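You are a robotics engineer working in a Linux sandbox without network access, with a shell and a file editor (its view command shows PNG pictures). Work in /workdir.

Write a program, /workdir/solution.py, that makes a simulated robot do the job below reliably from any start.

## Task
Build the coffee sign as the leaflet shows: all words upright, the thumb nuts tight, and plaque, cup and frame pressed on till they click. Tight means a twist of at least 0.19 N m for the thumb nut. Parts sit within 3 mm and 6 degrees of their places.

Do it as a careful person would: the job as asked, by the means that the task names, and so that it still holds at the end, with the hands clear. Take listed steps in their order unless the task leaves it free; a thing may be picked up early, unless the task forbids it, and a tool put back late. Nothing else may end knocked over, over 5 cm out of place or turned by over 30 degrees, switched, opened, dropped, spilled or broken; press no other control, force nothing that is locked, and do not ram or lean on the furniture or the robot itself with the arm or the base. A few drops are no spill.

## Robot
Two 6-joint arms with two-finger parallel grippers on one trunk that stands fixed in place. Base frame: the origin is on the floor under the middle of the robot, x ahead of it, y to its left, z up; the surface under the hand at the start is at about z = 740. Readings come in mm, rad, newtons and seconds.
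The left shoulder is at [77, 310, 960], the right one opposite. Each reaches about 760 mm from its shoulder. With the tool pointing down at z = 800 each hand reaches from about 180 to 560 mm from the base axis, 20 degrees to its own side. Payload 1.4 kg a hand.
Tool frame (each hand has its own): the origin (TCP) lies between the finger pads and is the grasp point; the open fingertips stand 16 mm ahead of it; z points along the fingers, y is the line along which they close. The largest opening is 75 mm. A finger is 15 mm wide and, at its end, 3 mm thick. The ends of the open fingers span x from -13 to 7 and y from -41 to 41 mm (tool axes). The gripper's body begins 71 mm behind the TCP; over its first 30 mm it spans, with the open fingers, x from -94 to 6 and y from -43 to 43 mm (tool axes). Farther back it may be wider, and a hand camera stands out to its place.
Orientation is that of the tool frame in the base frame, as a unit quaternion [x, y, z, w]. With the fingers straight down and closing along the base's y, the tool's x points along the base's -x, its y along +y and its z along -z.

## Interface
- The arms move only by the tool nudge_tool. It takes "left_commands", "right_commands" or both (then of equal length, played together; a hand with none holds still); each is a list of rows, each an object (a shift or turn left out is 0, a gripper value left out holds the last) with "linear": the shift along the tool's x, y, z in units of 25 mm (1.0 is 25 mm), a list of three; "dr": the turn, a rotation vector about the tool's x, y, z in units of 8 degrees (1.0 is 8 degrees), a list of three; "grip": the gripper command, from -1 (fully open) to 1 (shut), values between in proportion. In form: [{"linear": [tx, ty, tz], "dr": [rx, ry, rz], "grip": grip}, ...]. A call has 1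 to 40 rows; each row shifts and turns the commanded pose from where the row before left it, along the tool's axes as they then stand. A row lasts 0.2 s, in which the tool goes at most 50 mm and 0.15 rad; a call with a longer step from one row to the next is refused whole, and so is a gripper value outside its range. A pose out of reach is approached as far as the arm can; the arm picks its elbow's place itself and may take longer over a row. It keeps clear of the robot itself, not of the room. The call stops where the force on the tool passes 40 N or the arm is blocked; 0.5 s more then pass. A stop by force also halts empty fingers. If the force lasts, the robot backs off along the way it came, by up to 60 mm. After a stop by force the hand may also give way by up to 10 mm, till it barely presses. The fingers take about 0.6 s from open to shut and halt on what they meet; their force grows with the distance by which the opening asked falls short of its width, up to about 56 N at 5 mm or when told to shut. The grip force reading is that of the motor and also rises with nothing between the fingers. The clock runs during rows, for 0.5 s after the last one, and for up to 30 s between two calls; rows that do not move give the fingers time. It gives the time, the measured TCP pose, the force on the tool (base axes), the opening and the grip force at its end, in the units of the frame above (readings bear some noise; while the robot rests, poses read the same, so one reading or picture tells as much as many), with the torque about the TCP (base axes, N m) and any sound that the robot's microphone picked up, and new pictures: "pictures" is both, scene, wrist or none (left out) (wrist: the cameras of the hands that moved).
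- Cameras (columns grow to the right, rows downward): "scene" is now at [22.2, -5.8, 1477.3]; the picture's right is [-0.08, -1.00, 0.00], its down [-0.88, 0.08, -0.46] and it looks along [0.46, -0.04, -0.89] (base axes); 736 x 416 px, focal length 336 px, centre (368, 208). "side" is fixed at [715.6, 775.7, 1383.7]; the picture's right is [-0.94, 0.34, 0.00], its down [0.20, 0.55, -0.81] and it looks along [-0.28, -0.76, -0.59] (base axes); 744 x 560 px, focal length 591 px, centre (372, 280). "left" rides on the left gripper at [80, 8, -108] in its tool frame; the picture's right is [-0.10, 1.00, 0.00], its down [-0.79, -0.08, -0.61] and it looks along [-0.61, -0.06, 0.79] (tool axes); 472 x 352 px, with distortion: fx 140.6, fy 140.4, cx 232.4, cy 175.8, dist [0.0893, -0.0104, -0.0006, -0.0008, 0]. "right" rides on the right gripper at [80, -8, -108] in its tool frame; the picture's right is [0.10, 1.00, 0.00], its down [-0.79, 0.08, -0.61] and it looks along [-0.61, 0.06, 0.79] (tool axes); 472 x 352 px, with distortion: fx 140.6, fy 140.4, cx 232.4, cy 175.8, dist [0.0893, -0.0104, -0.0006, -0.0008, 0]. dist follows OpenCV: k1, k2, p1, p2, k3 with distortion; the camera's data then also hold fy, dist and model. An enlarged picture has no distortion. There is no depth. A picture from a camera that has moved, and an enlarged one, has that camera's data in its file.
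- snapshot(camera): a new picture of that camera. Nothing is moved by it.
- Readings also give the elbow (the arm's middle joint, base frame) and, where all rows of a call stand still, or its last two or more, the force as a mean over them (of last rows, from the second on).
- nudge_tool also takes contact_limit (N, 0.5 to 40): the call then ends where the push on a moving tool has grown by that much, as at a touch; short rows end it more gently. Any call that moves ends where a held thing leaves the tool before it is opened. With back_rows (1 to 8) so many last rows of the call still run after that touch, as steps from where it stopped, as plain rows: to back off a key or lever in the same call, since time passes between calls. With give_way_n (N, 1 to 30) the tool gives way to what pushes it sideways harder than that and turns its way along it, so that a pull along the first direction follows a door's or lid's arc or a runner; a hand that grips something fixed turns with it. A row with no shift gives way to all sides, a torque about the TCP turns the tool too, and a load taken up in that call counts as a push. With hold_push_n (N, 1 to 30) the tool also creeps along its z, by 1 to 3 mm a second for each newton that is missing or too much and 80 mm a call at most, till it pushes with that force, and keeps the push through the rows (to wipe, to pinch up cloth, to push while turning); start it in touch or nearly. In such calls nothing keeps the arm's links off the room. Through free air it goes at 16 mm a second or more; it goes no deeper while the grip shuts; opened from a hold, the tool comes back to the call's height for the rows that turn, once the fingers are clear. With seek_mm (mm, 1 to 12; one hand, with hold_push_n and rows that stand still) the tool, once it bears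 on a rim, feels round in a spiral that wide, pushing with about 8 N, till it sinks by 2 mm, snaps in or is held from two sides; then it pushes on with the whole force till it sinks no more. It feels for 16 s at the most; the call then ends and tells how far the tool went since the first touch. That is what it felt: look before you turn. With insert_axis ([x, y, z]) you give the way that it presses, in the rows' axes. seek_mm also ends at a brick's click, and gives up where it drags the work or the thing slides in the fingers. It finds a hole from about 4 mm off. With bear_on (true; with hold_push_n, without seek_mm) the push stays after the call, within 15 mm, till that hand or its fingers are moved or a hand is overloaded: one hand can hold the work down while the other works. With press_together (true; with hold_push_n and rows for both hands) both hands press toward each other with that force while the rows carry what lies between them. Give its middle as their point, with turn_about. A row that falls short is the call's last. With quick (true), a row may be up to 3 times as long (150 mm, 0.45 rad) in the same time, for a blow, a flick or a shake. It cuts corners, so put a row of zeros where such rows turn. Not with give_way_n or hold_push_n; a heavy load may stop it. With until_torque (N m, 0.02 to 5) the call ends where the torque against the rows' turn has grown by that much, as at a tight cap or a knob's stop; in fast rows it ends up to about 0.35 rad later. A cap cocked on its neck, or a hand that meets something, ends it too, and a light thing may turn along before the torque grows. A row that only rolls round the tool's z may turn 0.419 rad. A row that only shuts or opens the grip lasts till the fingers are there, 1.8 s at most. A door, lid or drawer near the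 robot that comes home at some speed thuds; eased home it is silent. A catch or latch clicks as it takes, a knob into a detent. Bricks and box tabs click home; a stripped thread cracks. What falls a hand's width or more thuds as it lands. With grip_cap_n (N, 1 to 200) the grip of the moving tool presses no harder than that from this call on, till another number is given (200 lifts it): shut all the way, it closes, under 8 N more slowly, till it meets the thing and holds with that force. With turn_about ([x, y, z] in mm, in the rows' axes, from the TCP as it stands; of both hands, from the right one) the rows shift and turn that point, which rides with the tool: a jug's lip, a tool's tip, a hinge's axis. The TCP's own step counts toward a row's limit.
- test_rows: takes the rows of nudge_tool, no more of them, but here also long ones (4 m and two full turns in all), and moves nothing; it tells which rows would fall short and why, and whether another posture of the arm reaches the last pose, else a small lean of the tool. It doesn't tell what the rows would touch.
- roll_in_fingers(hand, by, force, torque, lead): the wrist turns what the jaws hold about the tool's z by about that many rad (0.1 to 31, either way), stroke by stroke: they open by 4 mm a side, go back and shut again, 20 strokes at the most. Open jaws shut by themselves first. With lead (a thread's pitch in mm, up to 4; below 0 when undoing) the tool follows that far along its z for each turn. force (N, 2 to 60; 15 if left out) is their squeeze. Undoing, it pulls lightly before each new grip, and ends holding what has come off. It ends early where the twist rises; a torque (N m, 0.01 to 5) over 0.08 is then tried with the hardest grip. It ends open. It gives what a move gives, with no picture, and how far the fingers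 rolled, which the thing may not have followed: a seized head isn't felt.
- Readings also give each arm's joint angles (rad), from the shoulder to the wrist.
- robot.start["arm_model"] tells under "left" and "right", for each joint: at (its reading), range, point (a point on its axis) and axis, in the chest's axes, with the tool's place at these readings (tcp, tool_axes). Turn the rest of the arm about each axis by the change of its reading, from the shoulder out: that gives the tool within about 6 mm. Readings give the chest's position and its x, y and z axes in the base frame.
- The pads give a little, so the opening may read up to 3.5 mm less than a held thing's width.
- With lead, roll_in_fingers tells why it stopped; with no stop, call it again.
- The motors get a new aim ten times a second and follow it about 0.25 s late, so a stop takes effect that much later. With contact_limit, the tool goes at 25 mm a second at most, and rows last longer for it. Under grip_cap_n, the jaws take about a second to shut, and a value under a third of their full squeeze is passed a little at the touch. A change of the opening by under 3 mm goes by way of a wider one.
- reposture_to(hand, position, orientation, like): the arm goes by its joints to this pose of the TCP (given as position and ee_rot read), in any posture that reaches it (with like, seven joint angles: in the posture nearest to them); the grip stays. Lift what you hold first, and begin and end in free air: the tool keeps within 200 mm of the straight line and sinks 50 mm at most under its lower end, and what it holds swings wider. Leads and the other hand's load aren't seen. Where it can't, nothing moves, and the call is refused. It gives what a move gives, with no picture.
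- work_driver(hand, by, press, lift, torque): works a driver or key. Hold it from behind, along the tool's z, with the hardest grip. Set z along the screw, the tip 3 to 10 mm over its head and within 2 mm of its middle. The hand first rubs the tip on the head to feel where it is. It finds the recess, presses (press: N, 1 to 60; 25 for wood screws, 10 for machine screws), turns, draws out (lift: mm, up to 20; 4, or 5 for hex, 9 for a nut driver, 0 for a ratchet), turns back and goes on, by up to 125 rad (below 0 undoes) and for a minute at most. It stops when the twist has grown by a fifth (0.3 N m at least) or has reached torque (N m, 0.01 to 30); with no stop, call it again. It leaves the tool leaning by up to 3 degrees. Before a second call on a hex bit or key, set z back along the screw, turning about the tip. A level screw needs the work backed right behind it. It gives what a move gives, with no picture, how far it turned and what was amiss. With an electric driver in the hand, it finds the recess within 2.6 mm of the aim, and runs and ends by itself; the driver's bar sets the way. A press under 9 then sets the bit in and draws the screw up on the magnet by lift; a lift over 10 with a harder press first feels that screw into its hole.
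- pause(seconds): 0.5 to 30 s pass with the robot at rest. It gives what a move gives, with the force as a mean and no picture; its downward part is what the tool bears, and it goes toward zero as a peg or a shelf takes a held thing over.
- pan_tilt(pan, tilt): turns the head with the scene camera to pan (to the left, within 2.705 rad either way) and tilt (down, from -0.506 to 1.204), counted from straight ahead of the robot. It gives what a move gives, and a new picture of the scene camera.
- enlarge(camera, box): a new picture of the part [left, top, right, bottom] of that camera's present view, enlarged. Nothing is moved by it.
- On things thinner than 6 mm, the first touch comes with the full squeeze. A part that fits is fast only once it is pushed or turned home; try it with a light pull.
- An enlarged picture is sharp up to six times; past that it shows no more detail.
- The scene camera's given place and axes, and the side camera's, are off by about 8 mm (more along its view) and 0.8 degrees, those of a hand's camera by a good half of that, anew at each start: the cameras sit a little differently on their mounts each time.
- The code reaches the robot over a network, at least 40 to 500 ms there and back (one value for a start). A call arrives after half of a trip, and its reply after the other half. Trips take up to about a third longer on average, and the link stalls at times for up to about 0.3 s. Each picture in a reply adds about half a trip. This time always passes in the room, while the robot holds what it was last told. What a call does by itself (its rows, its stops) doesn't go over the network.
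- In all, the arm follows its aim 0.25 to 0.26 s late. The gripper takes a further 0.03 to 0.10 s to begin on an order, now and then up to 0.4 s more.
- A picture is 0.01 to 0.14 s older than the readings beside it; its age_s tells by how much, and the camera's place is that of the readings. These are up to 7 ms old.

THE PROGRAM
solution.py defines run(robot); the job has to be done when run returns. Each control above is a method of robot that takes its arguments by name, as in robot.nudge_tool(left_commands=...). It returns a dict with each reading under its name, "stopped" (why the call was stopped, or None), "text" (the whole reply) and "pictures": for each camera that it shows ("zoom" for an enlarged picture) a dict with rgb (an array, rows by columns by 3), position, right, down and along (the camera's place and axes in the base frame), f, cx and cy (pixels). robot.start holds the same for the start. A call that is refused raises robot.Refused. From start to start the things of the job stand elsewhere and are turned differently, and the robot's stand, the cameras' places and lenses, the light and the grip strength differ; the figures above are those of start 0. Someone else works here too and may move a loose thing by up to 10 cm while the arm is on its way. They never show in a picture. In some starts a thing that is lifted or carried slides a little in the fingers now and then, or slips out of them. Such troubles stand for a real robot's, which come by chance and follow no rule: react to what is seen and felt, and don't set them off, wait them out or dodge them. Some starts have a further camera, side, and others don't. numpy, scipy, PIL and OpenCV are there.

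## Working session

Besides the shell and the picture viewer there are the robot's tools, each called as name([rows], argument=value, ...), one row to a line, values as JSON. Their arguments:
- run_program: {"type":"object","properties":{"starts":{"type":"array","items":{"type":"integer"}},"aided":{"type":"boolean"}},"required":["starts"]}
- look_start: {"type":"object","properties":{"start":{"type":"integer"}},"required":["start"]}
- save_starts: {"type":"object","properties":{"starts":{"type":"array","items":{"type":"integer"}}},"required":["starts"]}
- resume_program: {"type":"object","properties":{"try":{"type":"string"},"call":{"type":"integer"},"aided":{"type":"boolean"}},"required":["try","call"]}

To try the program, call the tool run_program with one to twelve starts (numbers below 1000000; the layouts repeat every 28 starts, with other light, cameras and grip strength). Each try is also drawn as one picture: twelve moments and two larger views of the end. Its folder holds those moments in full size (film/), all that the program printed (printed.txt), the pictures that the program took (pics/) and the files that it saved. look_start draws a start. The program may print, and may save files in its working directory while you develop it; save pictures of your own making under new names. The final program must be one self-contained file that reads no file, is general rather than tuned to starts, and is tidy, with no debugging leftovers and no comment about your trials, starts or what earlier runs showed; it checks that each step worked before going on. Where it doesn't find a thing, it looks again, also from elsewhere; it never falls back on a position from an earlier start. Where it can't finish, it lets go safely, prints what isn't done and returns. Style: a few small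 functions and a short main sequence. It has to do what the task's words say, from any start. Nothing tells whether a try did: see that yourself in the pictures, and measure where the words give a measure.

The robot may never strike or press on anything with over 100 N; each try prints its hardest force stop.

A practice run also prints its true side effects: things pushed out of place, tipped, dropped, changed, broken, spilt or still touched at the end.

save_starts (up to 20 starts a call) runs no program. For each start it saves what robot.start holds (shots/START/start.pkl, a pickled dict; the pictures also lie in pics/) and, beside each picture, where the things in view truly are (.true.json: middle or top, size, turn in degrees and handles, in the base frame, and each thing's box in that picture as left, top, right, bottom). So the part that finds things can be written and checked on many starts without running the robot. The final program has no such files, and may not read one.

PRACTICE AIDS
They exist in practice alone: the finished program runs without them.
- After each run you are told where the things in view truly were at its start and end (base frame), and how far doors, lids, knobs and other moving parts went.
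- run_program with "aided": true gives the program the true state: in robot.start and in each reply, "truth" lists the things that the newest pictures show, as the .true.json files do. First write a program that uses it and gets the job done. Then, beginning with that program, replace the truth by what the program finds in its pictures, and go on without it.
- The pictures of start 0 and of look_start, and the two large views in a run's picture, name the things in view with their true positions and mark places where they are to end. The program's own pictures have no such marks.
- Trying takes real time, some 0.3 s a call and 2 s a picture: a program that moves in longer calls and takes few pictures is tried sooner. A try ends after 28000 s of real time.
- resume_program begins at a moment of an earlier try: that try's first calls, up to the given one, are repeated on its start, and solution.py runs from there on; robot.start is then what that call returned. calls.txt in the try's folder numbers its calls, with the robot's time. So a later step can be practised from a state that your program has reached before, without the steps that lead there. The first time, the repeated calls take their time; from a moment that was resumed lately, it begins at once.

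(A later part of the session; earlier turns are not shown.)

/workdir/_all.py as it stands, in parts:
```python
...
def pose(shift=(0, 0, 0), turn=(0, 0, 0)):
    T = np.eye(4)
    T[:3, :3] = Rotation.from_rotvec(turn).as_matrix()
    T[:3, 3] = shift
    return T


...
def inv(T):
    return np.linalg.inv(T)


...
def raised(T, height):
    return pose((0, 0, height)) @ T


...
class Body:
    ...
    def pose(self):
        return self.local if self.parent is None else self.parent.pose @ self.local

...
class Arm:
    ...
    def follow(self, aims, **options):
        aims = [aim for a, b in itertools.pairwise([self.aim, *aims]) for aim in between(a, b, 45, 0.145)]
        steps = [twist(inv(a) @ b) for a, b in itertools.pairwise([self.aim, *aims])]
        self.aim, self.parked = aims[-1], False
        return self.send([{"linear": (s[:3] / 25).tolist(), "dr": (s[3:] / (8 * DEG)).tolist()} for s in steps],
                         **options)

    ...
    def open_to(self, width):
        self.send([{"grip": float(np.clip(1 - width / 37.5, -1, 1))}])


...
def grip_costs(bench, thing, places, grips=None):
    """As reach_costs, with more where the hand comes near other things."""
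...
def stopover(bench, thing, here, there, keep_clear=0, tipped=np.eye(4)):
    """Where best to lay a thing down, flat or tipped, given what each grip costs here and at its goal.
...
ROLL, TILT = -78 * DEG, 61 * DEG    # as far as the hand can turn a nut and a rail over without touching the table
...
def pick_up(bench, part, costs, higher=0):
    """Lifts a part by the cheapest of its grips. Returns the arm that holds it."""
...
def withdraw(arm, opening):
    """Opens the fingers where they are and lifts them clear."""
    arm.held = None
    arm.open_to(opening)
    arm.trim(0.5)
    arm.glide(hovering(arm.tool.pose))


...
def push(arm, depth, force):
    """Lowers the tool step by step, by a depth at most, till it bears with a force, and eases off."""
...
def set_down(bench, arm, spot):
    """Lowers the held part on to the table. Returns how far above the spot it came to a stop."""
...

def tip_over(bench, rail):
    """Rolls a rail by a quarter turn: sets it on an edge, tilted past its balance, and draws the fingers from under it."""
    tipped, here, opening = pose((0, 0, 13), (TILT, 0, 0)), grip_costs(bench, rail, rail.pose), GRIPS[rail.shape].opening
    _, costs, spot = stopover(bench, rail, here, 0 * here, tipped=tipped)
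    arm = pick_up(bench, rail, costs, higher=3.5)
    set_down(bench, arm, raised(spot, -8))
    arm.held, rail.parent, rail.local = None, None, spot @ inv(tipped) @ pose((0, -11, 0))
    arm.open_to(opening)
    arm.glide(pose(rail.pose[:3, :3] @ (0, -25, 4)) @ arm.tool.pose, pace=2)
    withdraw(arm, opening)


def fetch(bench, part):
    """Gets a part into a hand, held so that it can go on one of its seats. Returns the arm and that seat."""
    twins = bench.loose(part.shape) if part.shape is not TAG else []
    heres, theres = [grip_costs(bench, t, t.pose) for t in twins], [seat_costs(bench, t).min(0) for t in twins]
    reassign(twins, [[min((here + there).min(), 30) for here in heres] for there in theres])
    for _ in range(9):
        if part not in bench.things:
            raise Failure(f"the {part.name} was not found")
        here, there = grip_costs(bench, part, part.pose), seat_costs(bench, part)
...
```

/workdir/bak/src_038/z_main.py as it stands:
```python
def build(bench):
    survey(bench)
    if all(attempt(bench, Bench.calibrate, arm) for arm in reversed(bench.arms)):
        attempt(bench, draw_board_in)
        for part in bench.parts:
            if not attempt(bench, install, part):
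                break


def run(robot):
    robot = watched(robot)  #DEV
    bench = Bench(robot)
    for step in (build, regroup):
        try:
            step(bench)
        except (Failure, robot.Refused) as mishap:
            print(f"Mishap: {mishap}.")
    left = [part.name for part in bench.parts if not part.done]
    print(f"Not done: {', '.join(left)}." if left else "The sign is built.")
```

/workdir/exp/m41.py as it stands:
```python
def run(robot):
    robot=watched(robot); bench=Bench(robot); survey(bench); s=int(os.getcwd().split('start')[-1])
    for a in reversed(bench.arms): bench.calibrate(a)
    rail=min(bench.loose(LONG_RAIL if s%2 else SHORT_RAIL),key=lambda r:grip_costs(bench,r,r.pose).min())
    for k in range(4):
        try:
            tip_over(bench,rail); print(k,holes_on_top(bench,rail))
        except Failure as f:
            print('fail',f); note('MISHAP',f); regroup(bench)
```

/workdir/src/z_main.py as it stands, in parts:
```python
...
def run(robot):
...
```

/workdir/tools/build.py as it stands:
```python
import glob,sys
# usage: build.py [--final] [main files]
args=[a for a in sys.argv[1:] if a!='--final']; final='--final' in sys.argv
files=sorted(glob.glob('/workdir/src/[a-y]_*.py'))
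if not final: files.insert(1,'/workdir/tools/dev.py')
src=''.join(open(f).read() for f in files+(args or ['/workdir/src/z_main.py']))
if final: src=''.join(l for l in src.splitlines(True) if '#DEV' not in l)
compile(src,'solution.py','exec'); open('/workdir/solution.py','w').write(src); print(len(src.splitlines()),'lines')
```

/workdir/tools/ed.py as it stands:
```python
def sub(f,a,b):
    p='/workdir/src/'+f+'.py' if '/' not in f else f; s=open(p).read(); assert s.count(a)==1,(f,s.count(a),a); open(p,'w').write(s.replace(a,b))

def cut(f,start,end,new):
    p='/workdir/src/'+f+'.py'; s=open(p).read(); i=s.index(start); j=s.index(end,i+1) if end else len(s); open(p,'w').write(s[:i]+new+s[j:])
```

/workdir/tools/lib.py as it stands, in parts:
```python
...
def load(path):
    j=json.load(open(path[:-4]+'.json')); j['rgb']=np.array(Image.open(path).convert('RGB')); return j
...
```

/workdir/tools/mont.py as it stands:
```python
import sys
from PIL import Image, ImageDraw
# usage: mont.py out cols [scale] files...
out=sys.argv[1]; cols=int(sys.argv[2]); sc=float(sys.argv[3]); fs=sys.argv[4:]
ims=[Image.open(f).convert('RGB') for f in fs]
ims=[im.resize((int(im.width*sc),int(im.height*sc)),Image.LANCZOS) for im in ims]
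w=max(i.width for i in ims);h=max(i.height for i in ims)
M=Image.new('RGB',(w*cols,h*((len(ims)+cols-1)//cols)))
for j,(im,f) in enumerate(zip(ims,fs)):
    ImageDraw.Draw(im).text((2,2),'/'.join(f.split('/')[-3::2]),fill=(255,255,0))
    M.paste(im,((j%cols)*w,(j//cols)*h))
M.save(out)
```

run_program(starts=[167,166])

```text
start 167: the program ran to its end; ended at 268 s after 121 calls; force stops 0; side effects: none; picture: runs/041_start167/film.png
truly, at the start (base frame, mm): sign board middle [482.0, 57.0, 758.0], turned 89.0 degrees; letter tag middle [379.0, 265.0, 745.0], turned -98.0 degrees; letter tag middle [550.0, 482.0, 745.0], turned -86.0 degrees; letter tag middle [569.0, 352.0, 745.0], turned -106.0 degrees; long frame rail middle [383.0, -118.0, 747.0], turned 0.0 degrees; short frame rail middle [293.0, -14.0, 747.0], turned 133.0 degrees; long frame rail middle [420.0, -204.0, 747.0], turned 4.0 degrees; short frame rail middle [507.0, -258.0, 747.0], turned -84.0 degrees; word plaque middle [277.0, 143.0, 747.0], turned -88.0 degrees; cup ornament middle [293.0, -309.0, 747.0], turned 127.0 degrees; thumb nut middle [342.0, 179.0, 747.0], turned 49.0 degrees; thumb nut middle [365.0, 406.0, 747.0], turned 160.0 degrees; thumb nut middle [294.0, 462.0, 747.0], turned 154.0 degrees; partition wall middle [331.0, -443.0, 783.0], turned -90.0 degrees; end wall middle [386.0, -443.0, 787.0], turned -90.0 degrees
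truly, at the end (base frame, mm): sign board middle [482.0, 57.0, 758.0], turned 89.0 degrees; letter tag middle [379.0, 265.0, 745.0], turned -98.0 degrees; letter tag middle [550.0, 482.0, 745.0], turned -86.0 degrees; letter tag middle [569.0, 352.0, 745.0], turned -106.0 degrees; long frame rail middle [392.0, -107.0, 747.0], turned 3.0 degrees; short frame rail middle [293.0, -14.0, 747.0], turned 133.0 degrees; long frame rail middle [420.0, -210.0, 747.0], turned 2.0 degrees; short frame rail middle [507.0, -258.0, 747.0], turned -84.0 degrees; word plaque middle [277.0, 143.0, 747.0], turned -88.0 degrees; cup ornament middle [293.0, -309.0, 747.0], turned 127.0 degrees; thumb nut middle [342.0, 179.0, 747.0], turned 49.0 degrees; thumb nut middle [365.0, 406.0, 747.0], turned 160.0 degrees; thumb nut middle [294.0, 462.0, 747.0], turned 154.0 degrees; partition wall middle [331.0, -443.0, 783.0], turned -90.0 degrees; porch railing middle [331.0, -557.0, 767.0], turned -90.0 degrees; end wall middle [386.0, -443.0, 787.0], turned -90.0 degrees
0 False
fail the fingers do not get down at the upper rail
2 False
3 True

start 166: the program ran to its end; ended at 272 s after 129 calls; force stops 0; side effects: none; picture: runs/041_start166/film.png
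truly, at the start (base frame, mm): sign board middle [454.0, -37.0, 758.0], turned -85.0 degrees; letter tag middle [435.0, 164.0, 745.0], turned -96.0 degrees; letter tag middle [345.0, 367.0, 745.0], turned -81.0 degrees; letter tag middle [512.0, 285.0, 745.0], turned -103.0 degrees; long frame rail middle [420.0, -218.0, 747.0], turned -2.0 degrees; short frame rail middle [437.0, -318.0, 747.0], turned -88.0 degrees; long frame rail middle [375.0, -271.0, 747.0], turned -3.0 degrees; short frame rail middle [594.0, -421.0, 747.0], turned 72.0 degrees; word plaque middle [268.0, 72.0, 747.0], turned -107.0 degrees; cup ornament middle [299.0, -117.0, 747.0], turned -126.0 degrees; thumb nut middle [583.0, 361.0, 747.0], turned 86.0 degrees; thumb nut middle [318.0, 221.0, 747.0], turned -26.0 degrees; thumb nut middle [339.0, 300.0, 747.0], turned 85.0 degrees
truly, at the end (base frame, mm): sign board middle [454.0, -37.0, 758.0], turned -85.0 degrees; letter tag middle [435.0, 164.0, 745.0], turned -96.0 degrees; letter tag middle [345.0, 367.0, 745.0], turned -81.0 degrees; letter tag middle [512.0, 285.0, 745.0], turned -103.0 degrees; long frame rail middle [420.0, -218.0, 747.0], turned -2.0 degrees; short frame rail middle [368.0, 241.0, 747.0], turned -113.0 degrees; long frame rail middle [375.0, -271.0, 747.0], turned -3.0 degrees; short frame rail middle [594.0, -421.0, 747.0], turned 72.0 degrees; word plaque middle [268.0, 72.0, 747.0], turned -107.0 degrees; cup ornament middle [299.0, -117.0, 747.0], turned -126.0 degrees; thumb nut middle [583.0, 361.0, 747.0], turned 86.0 degrees; thumb nut middle [318.0, 221.0, 747.0], turned -26.0 degrees; thumb nut middle [339.0, 300.0, 747.0], turned 85.0 degrees; partition wall middle [331.0, -543.0, 783.0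], turned -90.0 degrees; end wall middle [386.0, -543.0, 787.0], turned -90.0 degrees; porch railing middle [331.0, -657.0, 767.0], turned -90.0 degrees
0 False
1 False
2 True
3 False
```

```bash
cd /workdir; for s in 167 166; do sed -n '/^reach/,$p' runs/041_start$s/log.txt | grep -v -E "find|head|tags|ink" | cut -c1-150; echo; done; cat /tmp/d6?.log | awk '{print $1,$2,$5,$8}' | sed 's/_start/ /' | tr '\n' ';'; python3 - <<'E'
import glob,json,subprocess
fs=[]
for s in (167,166):
    g=[f for f in sorted(glob.glob(f'/workdir/runs/041_start{s}/pics/*zoom.json')) if (j:=json.load(open(f)))['position'][2]>1400 and abs(j['f']-1222)>15]
    fs+=[f[:-5]+'.png' for f in g]
subprocess.run(['python3','tools/mont.py','pics/a.png','4','0.6',*fs])
E
```

```text
reach upper rail right [ 388.89 -131.85    0.6 ] [1. 0.] 0.0
 look right #14 [-0.12  0.31 -0.28 -0.1   0.08  0.08] upper rail:0.97
  off [-2.51  2.04 32.71]
 look right #15 [ 0.68 -0.14  0.06  0.03  0.11  0.09] upper rail:0.95
  off [-0.11  0.41 -0.21]
  down [ 1.26  0.41 -0.07] [-1.1 -0.2  0.5]
 gripped 14.2 [0.5 0.6 0.5]
put upper rail [ 400. -112.    0.]
 look right #16 [ 0.66 -2.03  0.43  0.14  0.1   0.34] upper rail:0.82
  in hand [-0.12  0.02 -0.03  0.    0.67  0.1 ]
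  pushed 9.0 1.4 [-1.3 -0.3  5.6] [-0.18  1.59 -4.89]
  laid 2.94
  dips [0.01 0.01]
reach upper rail right [ 400. -123.    0.] [1. 0.] 0.0
  poor [0.13, 0.81]
 look right #17 [-0.51  0.27 -0.02 -0.01 -0.01  0.07] upper rail:0.84
  off [  0.63 -21.86  28.3 ]
 look right #18 [ 0.39  0.32 -0.23 -0.08  0.03 -0.01] upper rail:0.97
  off [-0.35  0.83 -0.61]
  down [-0.62  0.43  8.22] [ 1.  -1.1 16.4]
MISHAP the fingers do not get down at the upper rail
  perched TAG 0.18 True [390.18 174.91 753.78   4.82  -6.07 -96.1 ]
  perched TAG 0.25 True [394.57 -56.1  761.65  -1.65   0.81   0.12]
  perched TAG 0.12 True [404.27 149.72 760.58  17.83  -1.89 178.37]
  perched TAG 0.17 True [392.18 -39.66 759.79  -5.26   1.48   6.73]
  perched TAG 0.12 True [ 415.5   -78.58  761.5    -0.17   -0.13 -102.42]
  perched TAG 0.2 True [375.65 133.81 756.79  -1.82 -25.32  48.66]
reach upper rail right [ 399.88 -105.35   -0.2 ] [-30.93   0.  ] -10.0
 look right #20 [ 0.42  0.02 -0.1  -0.06  0.08  0.11] upper rail:0.97
  off [-1.3   1.1  33.43]
 look right #21 [ 0.04 -0.44 -0.42  0.04  0.13  0.02] upper rail:0.97
  off [-0.08  0.26  1.62]
  down [0.23 0.29 0.47] [-1.4 -1.2 -0.5]
 gripped 14.0 [2.1 1.3 1. ]
put upper rail [ 384. -112.    0.]
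 look right #22 [-0.14  0.42 -0.45  0.05 -0.21  0.18] FF tag:0.55 upper rail:0.78
  in hand [-0.11  0.07 -0.03  0.03  0.57  0.18]
  pushed 9.0 2.3 [-0.6 -1.3  4. ] [ 1.5   1.43 -5.48]
  laid 1.95
  dips [0.05 0.02]
reach upper rail right [ 384. -123.    0.] [1. 0.] 0.0
 look right #23 [-0.4  -0.8  -0.8  -0.    0.1   0.09] upper rail:0.95
  off [-4.07 -8.38 29.54]
 look right #24 [ 0.97  0.63  0.06 -0.09  0.19 -0.15] upper rail:0.94
  off [-0.52  1.65 -0.61]
  down [ 0.92  0.09 -0.17] [ 0.1 -0.2  2. ]
 gripped 12.8 [-3.9 -1.4  1.5]
put upper rail [ 400. -112.    0.]
 look right #25 [-0.33 -0.88 -0.74  0.06 -0.05  0.02] FF tag:0.56 upper rail:0.89
  in hand [ 0.3   0.33  0.7   0.03 -1.76  0.09]
  pushed 9.0 1.7 [-1.8  0.8  6.8] [ 0.65  0.72 -5.12]
  laid 2.63
  dips [0.84 0.23]

reach left rail right [ 431.4  -314.97    1.46] [1. 0.] 0.0
 look right #14 [ 0.57 -0.45  0.21 -0.09  0.16  0.11] left rail:0.97
  off [-1.16 -2.24 30.51]
  poor [0.92, 0.93]
 look right #15 [-0.32  1.17  0.27 -0.19 -0.01 -0.06] left rail:0.94
  off [0.07 1.71 0.18]
  down [-0.17 -0.04 -0.1 ] [0.4 0.  0.6]
 gripped 14.3 [ 3.  -0.1  2.2]
put left rail [528.   224.   -20.32]
  poor [0.61, 0.59, 0.51]
 look right #16 [-0.19 -5.72  0.07  0.85  0.04 -0.09] left rail:0.70
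  in hand [-0.08  0.07 -0.19 -0.18  1.19  0.24]
  pushed 9.0 2.6 [-4.6 -4.8  3.2] [-0.09  0.62 -6.21]
  laid 0.89
  dips [0.01 0.01]
reach left rail left [523.79 213.84 -22.5 ] [-2.82  0.  ] -20.0
  poor [0.07, 0.05, 0.66]
 look left #17 [ 2.02  0.02  0.15 -0.04  0.07 -0.08] left rail:0.82
  off [-24.   -14.19  27.83]
  poor [0.66, 0.64, 0.62]
 look left #18 [ 0.07  1.83  0.13 -0.11 -0.09 -0.23] left rail:0.80
  off [ 3.12  1.39 -0.16]
  poor [0.67, 0.65, 0.62]
 look left #19 [ 0.04  0.35  0.11 -0.01  0.01 -0.04] left rail:0.80
  off [ 2.31  0.03 -0.16]
  down [0.78 0.46 1.05] [0.4 0.  0.7]
 gripped 14.1 [-1.2  0.   1.7]
put left rail [368.   256.   -20.32]
  poor [0.53, 0.57, 0.38]
 look left #20 [ 0.1  -0.22  0.43  0.24 -0.13 -0.33] FF tag:0.59 left rail:0.65
  in hand [ 0.18 -0.17  3.29  1.82  1.13 -0.57]
  pushed 9.0 2.0 [-0.2 -1.4  2.1] [-0.08  0.71 -7.66]
  laid -0.47
  dips [0.02 0.02]
reach left rail left [363.79 245.84 -22.5 ] [-2.82  0.  ] -20.0
 look left #21 [ 0.26 -0.06 -0.98  0.05  0.01  0.12] left rail:0.84
  off [-1.07 -0.83 33.07]
 look left #22 [ 0.17  0.66 -0.24  0.03 -0.   -0.11] upper rail:0.52 left rail:0.81
  off [ 1.71 -0.4   1.55]
  down [-0.09 -0.52  1.27] [-0.9  0.3  0.6]
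 gripped 13.0 [-0.8  0.5  1.5]
put left rail [368.   256.   -20.32]
  poor [0.52, 0.56, 0.48]
 look left #23 [-0.79 -0.51 -0.3   0.03 -0.04 -0.06] left rail:0.65
  in hand [ 0.48 -0.54  4.88  1.97 -1.41 -0.77]
  pushed 9.0 1.5 [-1.1 -0.2  2.3] [-0.09 -0.19 -8.74]
  laid -1.6
  dips [0.42 0.83]
reach left rail left [363.79 245.84 -22.5 ] [-2.82  0.  ] -20.0
  poor [0.7, 0.81]
 look left #24 [ 0.37 -0.12 -0.36  0.02 -0.02  0.03] left rail:0.91
  off [ 6.59 -0.45 34.9 ]
  poor [0.79, 0.93]
 look left #25 [-0.43 -0.26  0.21 -0.07 -0.01  0.05] upper rail:0.56 left rail:0.96
  off [ 3.4  -1.87  1.07]
 look left #26 [ 0.05  0.72  0.18  0.15 -0.07 -0.08] upper rail:0.59 left rail:0.94
  off [0.78 0.95 0.31]
  down [1.18 1.61 1.21] [-0.9  0.   1.2]
 gripped 13.8 [-1.  -0.8  0.3]
put left rail [368.   256.   -20.32]
 look left #27 [-0.37 -0.24  0.38  0.02 -0.02 -0.06] left rail:0.73
  in hand [ 0.19 -0.16  1.21  0.75 -0.56 -0.08]
  pushed 9.0 1.9 [0.1 0.4 3.8] [-0.11 -0.18 -6.07]
  laid 1.19
  dips [0.02 0.02]

028 102 13 0 8;028 105 13 0 18;028 106 13 0 6;028 90 13 0 7;028 91 13 0 11;028 93 13 0 4;028 98 13 0 3;028 99 13 0 7;031 108 13 0 7;031 115 13 0 12;031 116 13 0 15;031 118 13 0 21;031 121 13 0 11;031 123 13 0 9;031 125 13 0 9;031 126 13 0 13;031 127 13 0 6;031 128 13 0 22;031 129 13 0 16;031 131 13 0 11;035 140 13 0 7;035 141 13 0 8;035 142 13 0 9;035 143 13 0 17;035 144 13 0 8;035 145 13 0 9;035 146 13 0 13;035 147 13 0 14;035 148 13 0 17;035 149 13 0 8;035 150 13 0 6;035 151 13 0 11;038 152 13 0 8;038 153 13 0 14;038 154 13 0 7;038 155 13 0 16;038 156 13 0 10;038 157 13 0 10;038 158 13 0 25;038 159 13 0 7;038 160 13 0 8;038 161 13 0 3;038 162 13 0 11;038 163 13 0 10;039 164 13 0 12;039 165 13 0 6;039 166 13 0 7;039 167 13 0 15;039 168 13 0 10;039 169 13 0 11;039 170 13 0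 9;039 171 13 0 18;039 172 13 0 7;039 173 13 0 17;039 174 13 0 10;039 175 13 0 9;
```

View /workdir/pics/a.png

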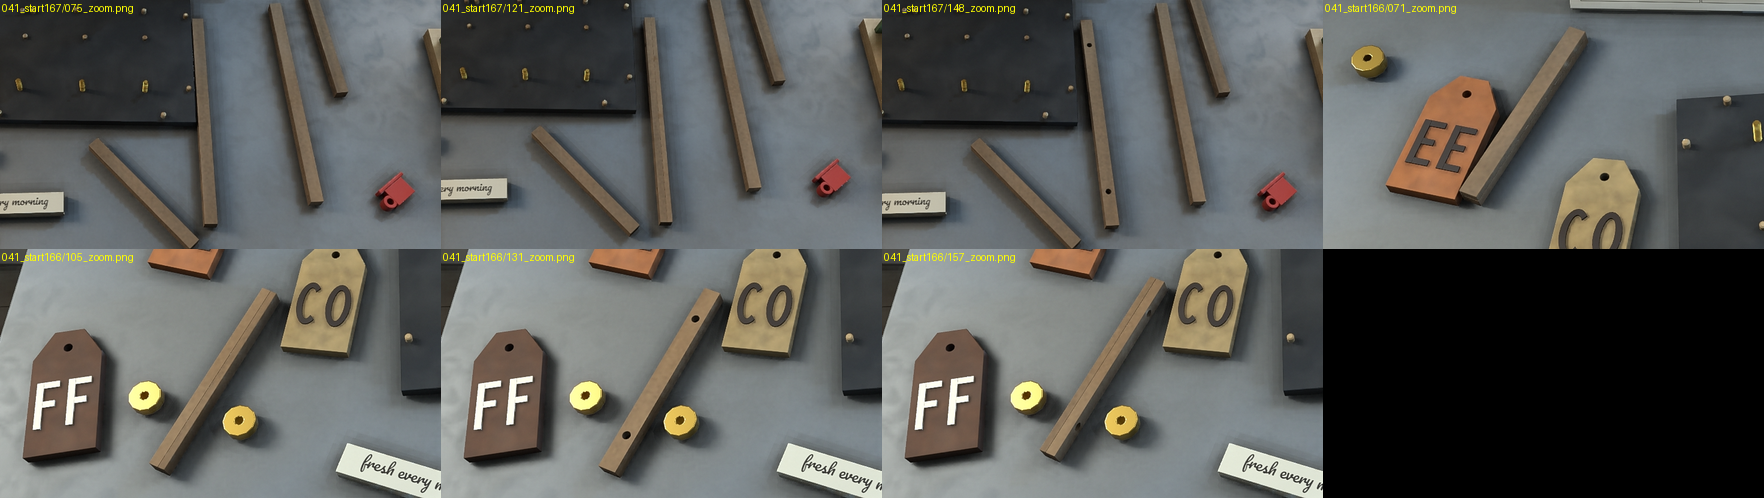

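```bash
cd /workdir; python3 - <<'E'
exec(open('tools/ed.py').read())
cut('p_act','def tip_over','def fetch','''def tip_over(bench, rail):
    """Rolls a rail by a quarter turn: stands it on an edge, tilted past its balance, and draws the fingers away."""
    tipped, here = pose((0, 0, 13), (TILT, 0, 0)), grip_costs(bench, rail, rail.pose)
    _, costs, spot = stopover(bench, rail, here, 0 * here, tipped=tipped)
    arm = pick_up(bench, rail, costs, higher=3)
    set_down(bench, arm, raised(spot, -8))
    push(arm, 6, 4)
    arm.held, rail.parent, rail.local = None, None, spot @ inv(tipped) @ pose((0, -11, 0))
    arm.open_to(19)
    arm.follow([pose(-step * rail.pose[:3, 1]) @ arm.aim for step in range(2, 30, 2)])
    withdraw(arm, 19)


''')
E
python3 tools/build.py src/z_main.py exp/m41.py
```

```text
1793 lines
```

run_program(starts=[167,166,165,174])

```text
start 167: the program ran to its end; ended at 296 s after 134 calls; force stops 0; side effects: none; picture: runs/042_start167/film.png
truly, at the start (base frame, mm): sign board middle [482.0, 57.0, 758.0], turned 89.0 degrees; letter tag middle [379.0, 265.0, 745.0], turned -98.0 degrees; letter tag middle [550.0, 482.0, 745.0], turned -86.0 degrees; letter tag middle [569.0, 352.0, 745.0], turned -106.0 degrees; long frame rail middle [383.0, -118.0, 747.0], turned 0.0 degrees; short frame rail middle [293.0, -14.0, 747.0], turned 133.0 degrees; long frame rail middle [420.0, -204.0, 747.0], turned 4.0 degrees; short frame rail middle [507.0, -258.0, 747.0], turned -84.0 degrees; word plaque middle [277.0, 143.0, 747.0], turned -88.0 degrees; cup ornament middle [293.0, -309.0, 747.0], turned 127.0 degrees; thumb nut middle [342.0, 179.0, 747.0], turned 49.0 degrees; thumb nut middle [365.0, 406.0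, 747.0], turned 160.0 degrees; thumb nut middle [294.0, 462.0, 747.0], turned 154.0 degrees; partition wall middle [331.0, -443.0, 783.0], turned -90.0 degrees; end wall middle [386.0, -443.0, 787.0], turned -90.0 degrees
truly, at the end (base frame, mm): sign board middle [476.0, 39.0, 758.0], turned 90.0 degrees; letter tag middle [374.0, 262.0, 745.0], turned -98.0 degrees; letter tag middle [550.0, 482.0, 745.0], turned -86.0 degrees; letter tag middle [568.0, 352.0, 745.0], turned -106.0 degrees; long frame rail middle [494.0, 325.0, 747.0], turned -18.0 degrees; short frame rail middle [293.0, -14.0, 747.0], turned 133.0 degrees; long frame rail middle [420.0, -204.0, 747.0], turned 4.0 degrees; short frame rail middle [507.0, -258.0, 747.0], turned -84.0 degrees; word plaque middle [277.0, 143.0, 747.0], turned -88.0 degrees; cup ornament middle [293.0, -309.0, 747.0], turned 127.0 degrees; thumb nut middle [342.0, 179.0, 747.0], turned 49.0 degrees; thumb nut middle [365.0, 406.0, 747.0], turned 160.0 degrees; thumb nut middle [294.0, 462.0, 747.0], turned 154.0 degrees; partition wall middle [331.0, -443.0, 783.0], turned -90.0 degrees; porch railing middle [331.0, -557.0, 767.0], turned -90.0 degrees; end wall middle [386.0, -443.0, 787.0], turned -90.0 degrees
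0 False
1 True
2 False
3 False

start 166: the program ran to its end; ended at 273 s after 133 calls; force stops 0; side effects: none; picture: runs/042_start166/film.png
truly, at the start (base frame, mm): sign board middle [454.0, -37.0, 758.0], turned -85.0 degrees; letter tag middle [435.0, 164.0, 745.0], turned -96.0 degrees; letter tag middle [345.0, 367.0, 745.0], turned -81.0 degrees; letter tag middle [512.0, 285.0, 745.0], turned -103.0 degrees; long frame rail middle [420.0, -218.0, 747.0], turned -2.0 degrees; short frame rail middle [437.0, -318.0, 747.0], turned -88.0 degrees; long frame rail middle [375.0, -271.0, 747.0], turned -3.0 degrees; short frame rail middle [594.0, -421.0, 747.0], turned 72.0 degrees; word plaque middle [268.0, 72.0, 747.0], turned -107.0 degrees; cup ornament middle [299.0, -117.0, 747.0], turned -126.0 degrees; thumb nut middle [583.0, 361.0, 747.0], turned 86.0 degrees; thumb nut middle [318.0, 221.0, 747.0], turned -26.0 degrees; thumb nut middle [339.0, 300.0, 747.0], turned 85.0 degrees
truly, at the end (base frame, mm): sign board middle [450.0, -48.0, 758.0], turned -85.0 degrees; letter tag middle [435.0, 164.0, 745.0], turned -96.0 degrees; letter tag middle [345.0, 367.0, 745.0], turned -81.0 degrees; letter tag middle [512.0, 285.0, 745.0], turned -103.0 degrees; long frame rail middle [420.0, -218.0, 747.0], turned -2.0 degrees; short frame rail middle [369.0, 242.0, 747.0], turned -113.0 degrees; long frame rail middle [375.0, -271.0, 747.0], turned -3.0 degrees; short frame rail middle [594.0, -421.0, 747.0], turned 72.0 degrees; word plaque middle [268.0, 72.0, 747.0], turned -107.0 degrees; cup ornament middle [299.0, -117.0, 747.0], turned -126.0 degrees; thumb nut middle [583.0, 361.0, 747.0], turned 86.0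 degrees; thumb nut middle [318.0, 221.0, 747.0], turned -26.0 degrees; thumb nut middle [339.0, 300.0, 747.0], turned 85.0 degrees; partition wall middle [331.0, -543.0, 783.0], turned -90.0 degrees; end wall middle [386.0, -543.0, 787.0], turned -90.0 degrees; porch railing middle [331.0, -657.0, 767.0], turned -90.0 degrees
0 False
1 False
2 True
3 False

start 165: the program ran to its end; ended at 317 s after 146 calls; force stops 0; side effects: none; picture: runs/042_start165/film.png
truly, at the start (base frame, mm): sign board middle [556.0, -122.0, 758.0], turned -89.0 degrees; letter tag middle [640.0, 115.0, 745.0], turned -64.0 degrees; letter tag middle [567.0, 313.0, 745.0], turned 7.0 degrees; letter tag middle [494.0, 164.0, 745.0], turned -102.0 degrees; long frame rail middle [564.0, -507.0, 747.0], turned -1.0 degrees; short frame rail middle [655.0, -413.0, 747.0], turned -82.0 degrees; long frame rail middle [482.0, -299.0, 747.0], turned -5.0 degrees; short frame rail middle [471.0, -397.0, 747.0], turned 104.0 degrees; word plaque middle [389.0, 35.0, 747.0], turned 83.0 degrees; cup ornament middle [353.0, -83.0, 747.0], turned 90.0 degrees; thumb nut middle [354.0, 342.0, 747.0], turned 27.0 degrees; thumb nut middle [340.0, 232.0, 747.0], turned -38.0 degrees; thumb nut middle [425.0, 338.0, 747.0], turned 83.0 degrees
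truly, at the end (base frame, mm): sign board middle [556.0, -122.0, 758.0], turned -89.0 degrees; letter tag middle [640.0, 115.0, 745.0], turned -64.0 degrees; letter tag middle [567.0, 313.0, 745.0], turned 7.0 degrees; letter tag middle [494.0, 163.0, 745.0], turned -102.0 degrees; long frame rail middle [564.0, -507.0, 747.0], turned -1.0 degrees; short frame rail middle [655.0, -413.0, 747.0], turned -82.0 degrees; long frame rail middle [398.0, -187.0, 747.0], turned 90.0 degrees; short frame rail middle [471.0, -397.0, 747.0], turned 104.0 degrees; word plaque middle [389.0, 35.0, 747.0], turned 83.0 degrees; cup ornament middle [353.0, -83.0, 747.0], turned 90.0 degrees; thumb nut middle [353.0, 342.0, 747.0], turned 27.0 degrees; thumb nut middle [340.0, 232.0, 747.0], turned -38.0 degrees; thumb nut middle [426.0, 340.0, 747.0], turned 83.0 degrees; partition wall middle [431.0, -593.0, 783.0], turned -90.0 degrees; end wall middle [486.0, -593.0, 787.0], turned -90.0 degrees; porch railing middle [431.0, -707.0, 767.0], turned -90.0 degrees
0 False
1 True
2 False
3 False

start 174: the program ran to its end; ended at 330 s after 149 calls; force stops 0; side effects: none; picture: runs/042_start174/film.png
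truly, at the start (base frame, mm): sign board middle [506.0, 35.0, 758.0], turned -90.0 degrees; letter tag middle [532.0, 227.0, 745.0], turned -85.0 degrees; letter tag middle [421.0, 441.0, 745.0], turned -93.0 degrees; letter tag middle [311.0, 337.0, 745.0], turned -175.0 degrees; long frame rail middle [459.0, -156.0, 747.0], turned -1.0 degrees; short frame rail middle [549.0, -279.0, 747.0], turned -90.0 degrees; long frame rail middle [482.0, -226.0, 747.0], turned 0.0 degrees; short frame rail middle [438.0, -379.0, 747.0], turned -66.0 degrees; word plaque middle [358.0, -59.0, 747.0], turned 79.0 degrees; cup ornament middle [416.0, 280.0, 747.0], turned 27.0 degrees; thumb nut middle [289.0, 147.0, 747.0], turned -73.0 degrees; thumb nut middle [547.0, 305.0, 747.0], turned 156.0 degrees; thumb nut middle [532.0, 362.0, 747.0], turned -41.0 degrees; partition wall middle [381.0, -493.0, 783.0], turned -90.0 degrees; end wall middle [436.0, -493.0, 787.0], turned -90.0 degrees; porch railing middle [381.0, -607.0, 767.0], turned -90.0 degrees
truly, at the end (base frame, mm): sign board middle [506.0, 35.0, 758.0], turned -90.0 degrees; letter tag middle [532.0, 227.0, 745.0], turned -85.0 degrees; letter tag middle [421.0, 441.0, 745.0], turned -93.0 degrees; letter tag middle [311.0, 337.0, 745.0], turned -175.0 degrees; long frame rail middle [459.0, -156.0, 747.0], turned -1.0 degrees; short frame rail middle [550.0, -279.0, 747.0], turned -90.0 degrees; long frame rail middle [482.0, -226.0, 747.0], turned 0.0 degrees; short frame rail middle [421.0, -261.0, 747.0], turned 88.0 degrees; word plaque middle [358.0, -59.0, 747.0], turned 79.0 degrees; cup ornament middle [416.0, 280.0, 747.0], turned 27.0 degrees; thumb nut middle [289.0, 147.0, 747.0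], turned -73.0 degrees; thumb nut middle [547.0, 305.0, 747.0], turned 156.0 degrees; thumb nut middle [532.0, 362.0, 747.0], turned -41.0 degrees; partition wall middle [372.0, -526.0, 783.0], turned -89.0 degrees; porch railing middle [373.0, -640.0, 767.0], turned -89.0 degrees; end wall middle [427.0, -525.0, 787.0], turned -89.0 degrees
0 False
1 False
2 False
3 True
```

```bash
cd /workdir; for s in 167 166 165 174; do sed -n '/^reach/,$p' runs/042_start$s/log.txt | grep -E "^put|pushed|laid|^reach|STOP|in hand" | cut -c1-90; ls runs/042_start$s/film | tr '\n' ' '; echo; done; python3 tools/mont.py pics/a.png 4 0.75 $(ls runs/042_start174/film/*.png | tail -8) $(ls runs/042_start167/film/*.png | tail -8) $(ls runs/042_start165/film/*.png | tail -8)
```

```text
reach upper rail right [ 388.67 -131.33    0.73] [1. 0.] 0.0
put upper rail [448. -96.   0.]
  in hand [-0.01  0.05  0.25  0.01  0.06 -0.03]
  pushed 9.0 2.1 [-3.4 -4.2  6.3] [ 1.22 -0.04 -2.85]
  laid 5.21
  pushed 3.0 -0.1 [-2.6 -2.4  4.6] [ 1.12 -0.04  1.15]
reach upper rail left [ 448. -107.    0.] [-90.93   0.  ] -10.0
put upper rail [512.   320.   -40.58]
  in hand [-0.64  0.22  0.84 -0.03  0.65  0.1 ]
  pushed 9.0 2.7 [-0.6 -0.2  3.6] [ 2.62  0.03 -6.68]
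  laid 1.52
  pushed 6.0 3.6 [-2.2 -0.4  5.7] [4.02 2.03 1.62]
reach upper rail left [504.22 312.22 -45.  ] [1. 0.] 0.0
put upper rail [496.   336.   -40.58]
  in hand [ 0.42  0.28  0.58 -0.02 -2.36 -0.  ]
  pushed 9.0 2.4 [-4.   0.6  6.2] [ 3.61 -0.77 -5.7 ]
  laid 1.66
  pushed 6.0 6.2 [-1.3 -0.1  7.3] [4.21 0.83 2.3 ]
reach upper rail left [488.22 328.22 -45.  ] [1. 0.] 0.0
put upper rail [496.   320.   -20.32]
  in hand [ 1.56  0.66  1.5   0.01 -8.29 -0.28]
  pushed 9.0 4.4 [-3.1  2.7  5.2] [ 2.04  0.87 -5.84]
  laid 1.84
  pushed 6.0 5.2 [ 0.1 -0.8  7.7] [2.54 1.67 1.46]
00_0s.png 01_28s.png 02_48s.png 03_71s.png 04_90s.png 05_108s.png 06_124s.png 07_150s.png 08_183s.png 09_221s.png 10_264s.png 11_296s.png 
reach left rail right [ 431.52 -315.19    1.37] [1. 0.] 0.0
put left rail [528.   224.   -20.32]
  in hand [ 0.39  0.06 -0.22 -0.14  0.87  0.25]
  pushed 9.0 0.4 [-4.6 -3.   3.2] [ 0.96  0.45 -5.59]
  laid 1.5
  pushed 6.0 3.2 [-5.2 -3.8  4.7] [2.26 1.95 2.71]
reach left rail left [523.79 213.84 -22.5 ] [-2.82  0.  ] -20.0
put left rail [368.   256.   -20.32]
  in hand [-0.36 -0.09  1.87  0.79 -0.55 -0.18]
  pushed 9.0 1.1 [-2.1  2.   2.6] [ 1.29 -0.11 -6.42]
  laid 0.93
  pushed 6.0 2.6 [-0.9 -1.7  6.6] [1.99 1.49 1.18]
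reach left rail left [363.79 245.84 -22.5 ] [-2.82  0.  ] -20.0
put left rail [368.   256.   -20.32]
  in hand [ 0.95 -0.55  3.81  1.95 -2.08 -0.93]
  pushed 9.0 0.9 [-1.   0.6  2.8] [ 0.48  0.27 -7.68]
  laid -0.38
  pushed 6.0 2.8 [-1.2  1.   5.7] [ 1.28  1.47 -0.18]
reach left rail left [363.79 245.84 -22.5 ] [-2.82  0.  ] -20.0
put left rail [368.   256.   -20.32]
  in hand [-0.2  -0.18  1.37  0.77 -0.56 -0.24]
  pushed 9.0 2.4 [-1.9  1.   4.7] [ 0.56  0.69 -6.  ]
  laid 1.44
  pushed 6.0 4.7 [-1.7  0.   6.5] [1.26 1.99 1.7 ]
00_0s.png 01_26s.png 02_48s.png 03_61s.png 04_82s.png 05_105s.png 06_129s.png 07_154s.png 08_183s.png 09_205s.png 10_244s.png 11_273s.png 
reach upper rail right [ 487.44 -301.76  175.42] [ 0.93 -0.  ] -10.0
put upper rail [480.   256.   -40.58]
  in hand [ 0.14 -0.15  0.12 -0.29 -0.48  0.19]
  pushed 9.0 2.0 [ 0.  -0.2  1.6] [ 1.44  0.67 -6.67]
  laid 0.44
  pushed 6.0 1.6 [-2.4 -2.9  4.5] [2.84 2.77 1.53]
reach upper rail left [472.22 248.22 -45.  ] [1. 0.] 0.0
put upper rail [ 432.   -160.    -80.62]
  in hand [ 0.43  0.14  1.24 -0.02 -2.48 -0.33]
  pushed 9.0 1.9 [-1.4  3.7  2.5] [ 1.16 -2.22 -6.81]
  laid 0.36
  pushed 6.0 2.5 [-0.7  0.7  5.7] [ 1.76 -2.32  1.19]
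reach upper rail right [ 421. -160.  -90.] [-1.  0.] 0.0
put upper rail [ 400.   -192.    -80.62]
  in hand [ 0.18 -0.01 -0.36 -0.24 -1.04  0.12]
STOP SHORT: row 2 (row 2: the arm would meet the robot's body; short by 4.0 mm and 0.0 rad
STOP SHORT: row 2 (row 2: the arm would meet the robot's body; short by 6.0 mm and 0.035 r
STOP SHORT: row 2 (row 2: the arm would meet the robot's body; short by 7.0 mm and 0.035 r
STOP SHORT: row 2 (row 2: the arm would meet the robot's body; short by 7.0 mm and 0.035 r
STOP SHORT: row 2 (row 2: the arm would meet the robot's body; short by 7.0 mm and 0.035 r
STOP SHORT: row 2 (row 2: the arm would meet the robot's body; short by 8.0 mm and 0.035 r
  pushed 9.0 1.6 [0.9 0.9 0. ] [-0.1 -0.1 -0. ]
  laid 16.32
  pushed 6.0 0.0 [0.7 0.  1. ] [-0.1 -0.1  9. ]
reach upper rail right [ 389. -192.  -90.] [-1.  0.] 0.0
put upper rail [ 400.   -192.    -80.62]
  in hand [ 0.21 -0.09 -0.35 -0.25 -1.2   0.2 ]
STOP SHORT: row 2 (row 2: the arm would meet the robot's body; short by 6.0 mm and 0.017 r
STOP SHORT: row 2 (row 2: the arm would meet the robot's body; short by 6.0 mm and 0.017 r
STOP SHORT: row 2 (row 2: the arm would meet the robot's body; short by 6.0 mm and 0.017 r
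STOP SHORT: row 2 (row 2: the arm would meet the robot's body; short by 5.0 mm and 0.017 r
STOP SHORT: row 2 (row 2: the arm would meet the robot's body; short by 5.0 mm and 0.035 r
STOP SHORT: row 2 (row 2: the arm would meet the robot's body; short by 5.0 mm and 0.035 r
  pushed 9.0 2.9 [ 0.6 -0.1  1.4] [ 0.1 -0.1 -0.1]
  laid 15.8
  pushed 6.0 1.4 [-0.3  0.4  0.8] [ 0.1 -0.1  8.9]
00_0s.png 01_28s.png 02_53s.png 03_66s.png 04_89s.png 05_112s.png 06_138s.png 07_164s.png 08_196s.png 09_226s.png 10_270s.png 11_317s.png 
reach right rail right [ 447.54 -382.93   24.32] [-0.93  0.  ] -10.0
put right rail [ 432. -256.    0.]
  in hand [ 0.17  0.21  0.04 -0.02 -0.26 -0.16]
  pushed 9.0 14.0 [ 0.4 10.5 19.6] [ 6.83 -0.9  -7.34]
  laid -0.08
  pushed 6.0 18.0 [-1.  10.9 22.9] [ 9.43 -0.5  -1.04]
STOP stopped in row 2 (right hand): the arm was blocked (forearm on something outside); th
reach right rail right [ 432. -267.    0.] [-0.93  0.  ] -10.0
put right rail [ 432. -256.    0.]
  in hand [-0.61  0.22 -0.44  0.08  0.56  0.06]
  pushed 9.0 13.2 [ 1.1 10.7 16.8] [ 7.36 -0.74 -7.56]
  laid -0.15
  pushed 6.0 16.8 [-0.8 10.9 21. ] [ 9.06 -0.64 -0.26]
STOP stopped in row 3 (right hand): the arm was blocked (forearm on something outside); th
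reach right rail right [ 432. -267.    0.] [-0.93  0.  ] -10.0
put right rail [ 432. -256.    0.]
  in hand [-0.52  0.23 -0.61  0.02  0.07  0.02]
  pushed 9.0 1.8 [-1.1  2.7  4.9] [ 0.92  0.16 -7.21]
  laid -0.12
  pushed 6.0 4.9 [-0.8  2.   7.3] [1.52 2.86 0.99]
reach right rail right [ 432. -267.    0.] [-0.93  0.  ] -10.0
put right rail [ 432. -256.    0.]
  in hand [-0.28  0.2   0.82  0.08 -0.56 -0.08]
  pushed 9.0 1.2 [-2.5  3.4  2.4] [-0.56  0.4  -7.15]
  laid -0.13
  pushed 6.0 2.4 [-2.  -0.2  5.2] [-0.16  2.4   0.95]
00_0s.png 01_29s.png 02_50s.png 03_74s.png 04_92s.png 05_112s.png 06_146s.png 07_175s.png 08_208s.png 09_245s.png 10_294s.png 11_330s.png 
```

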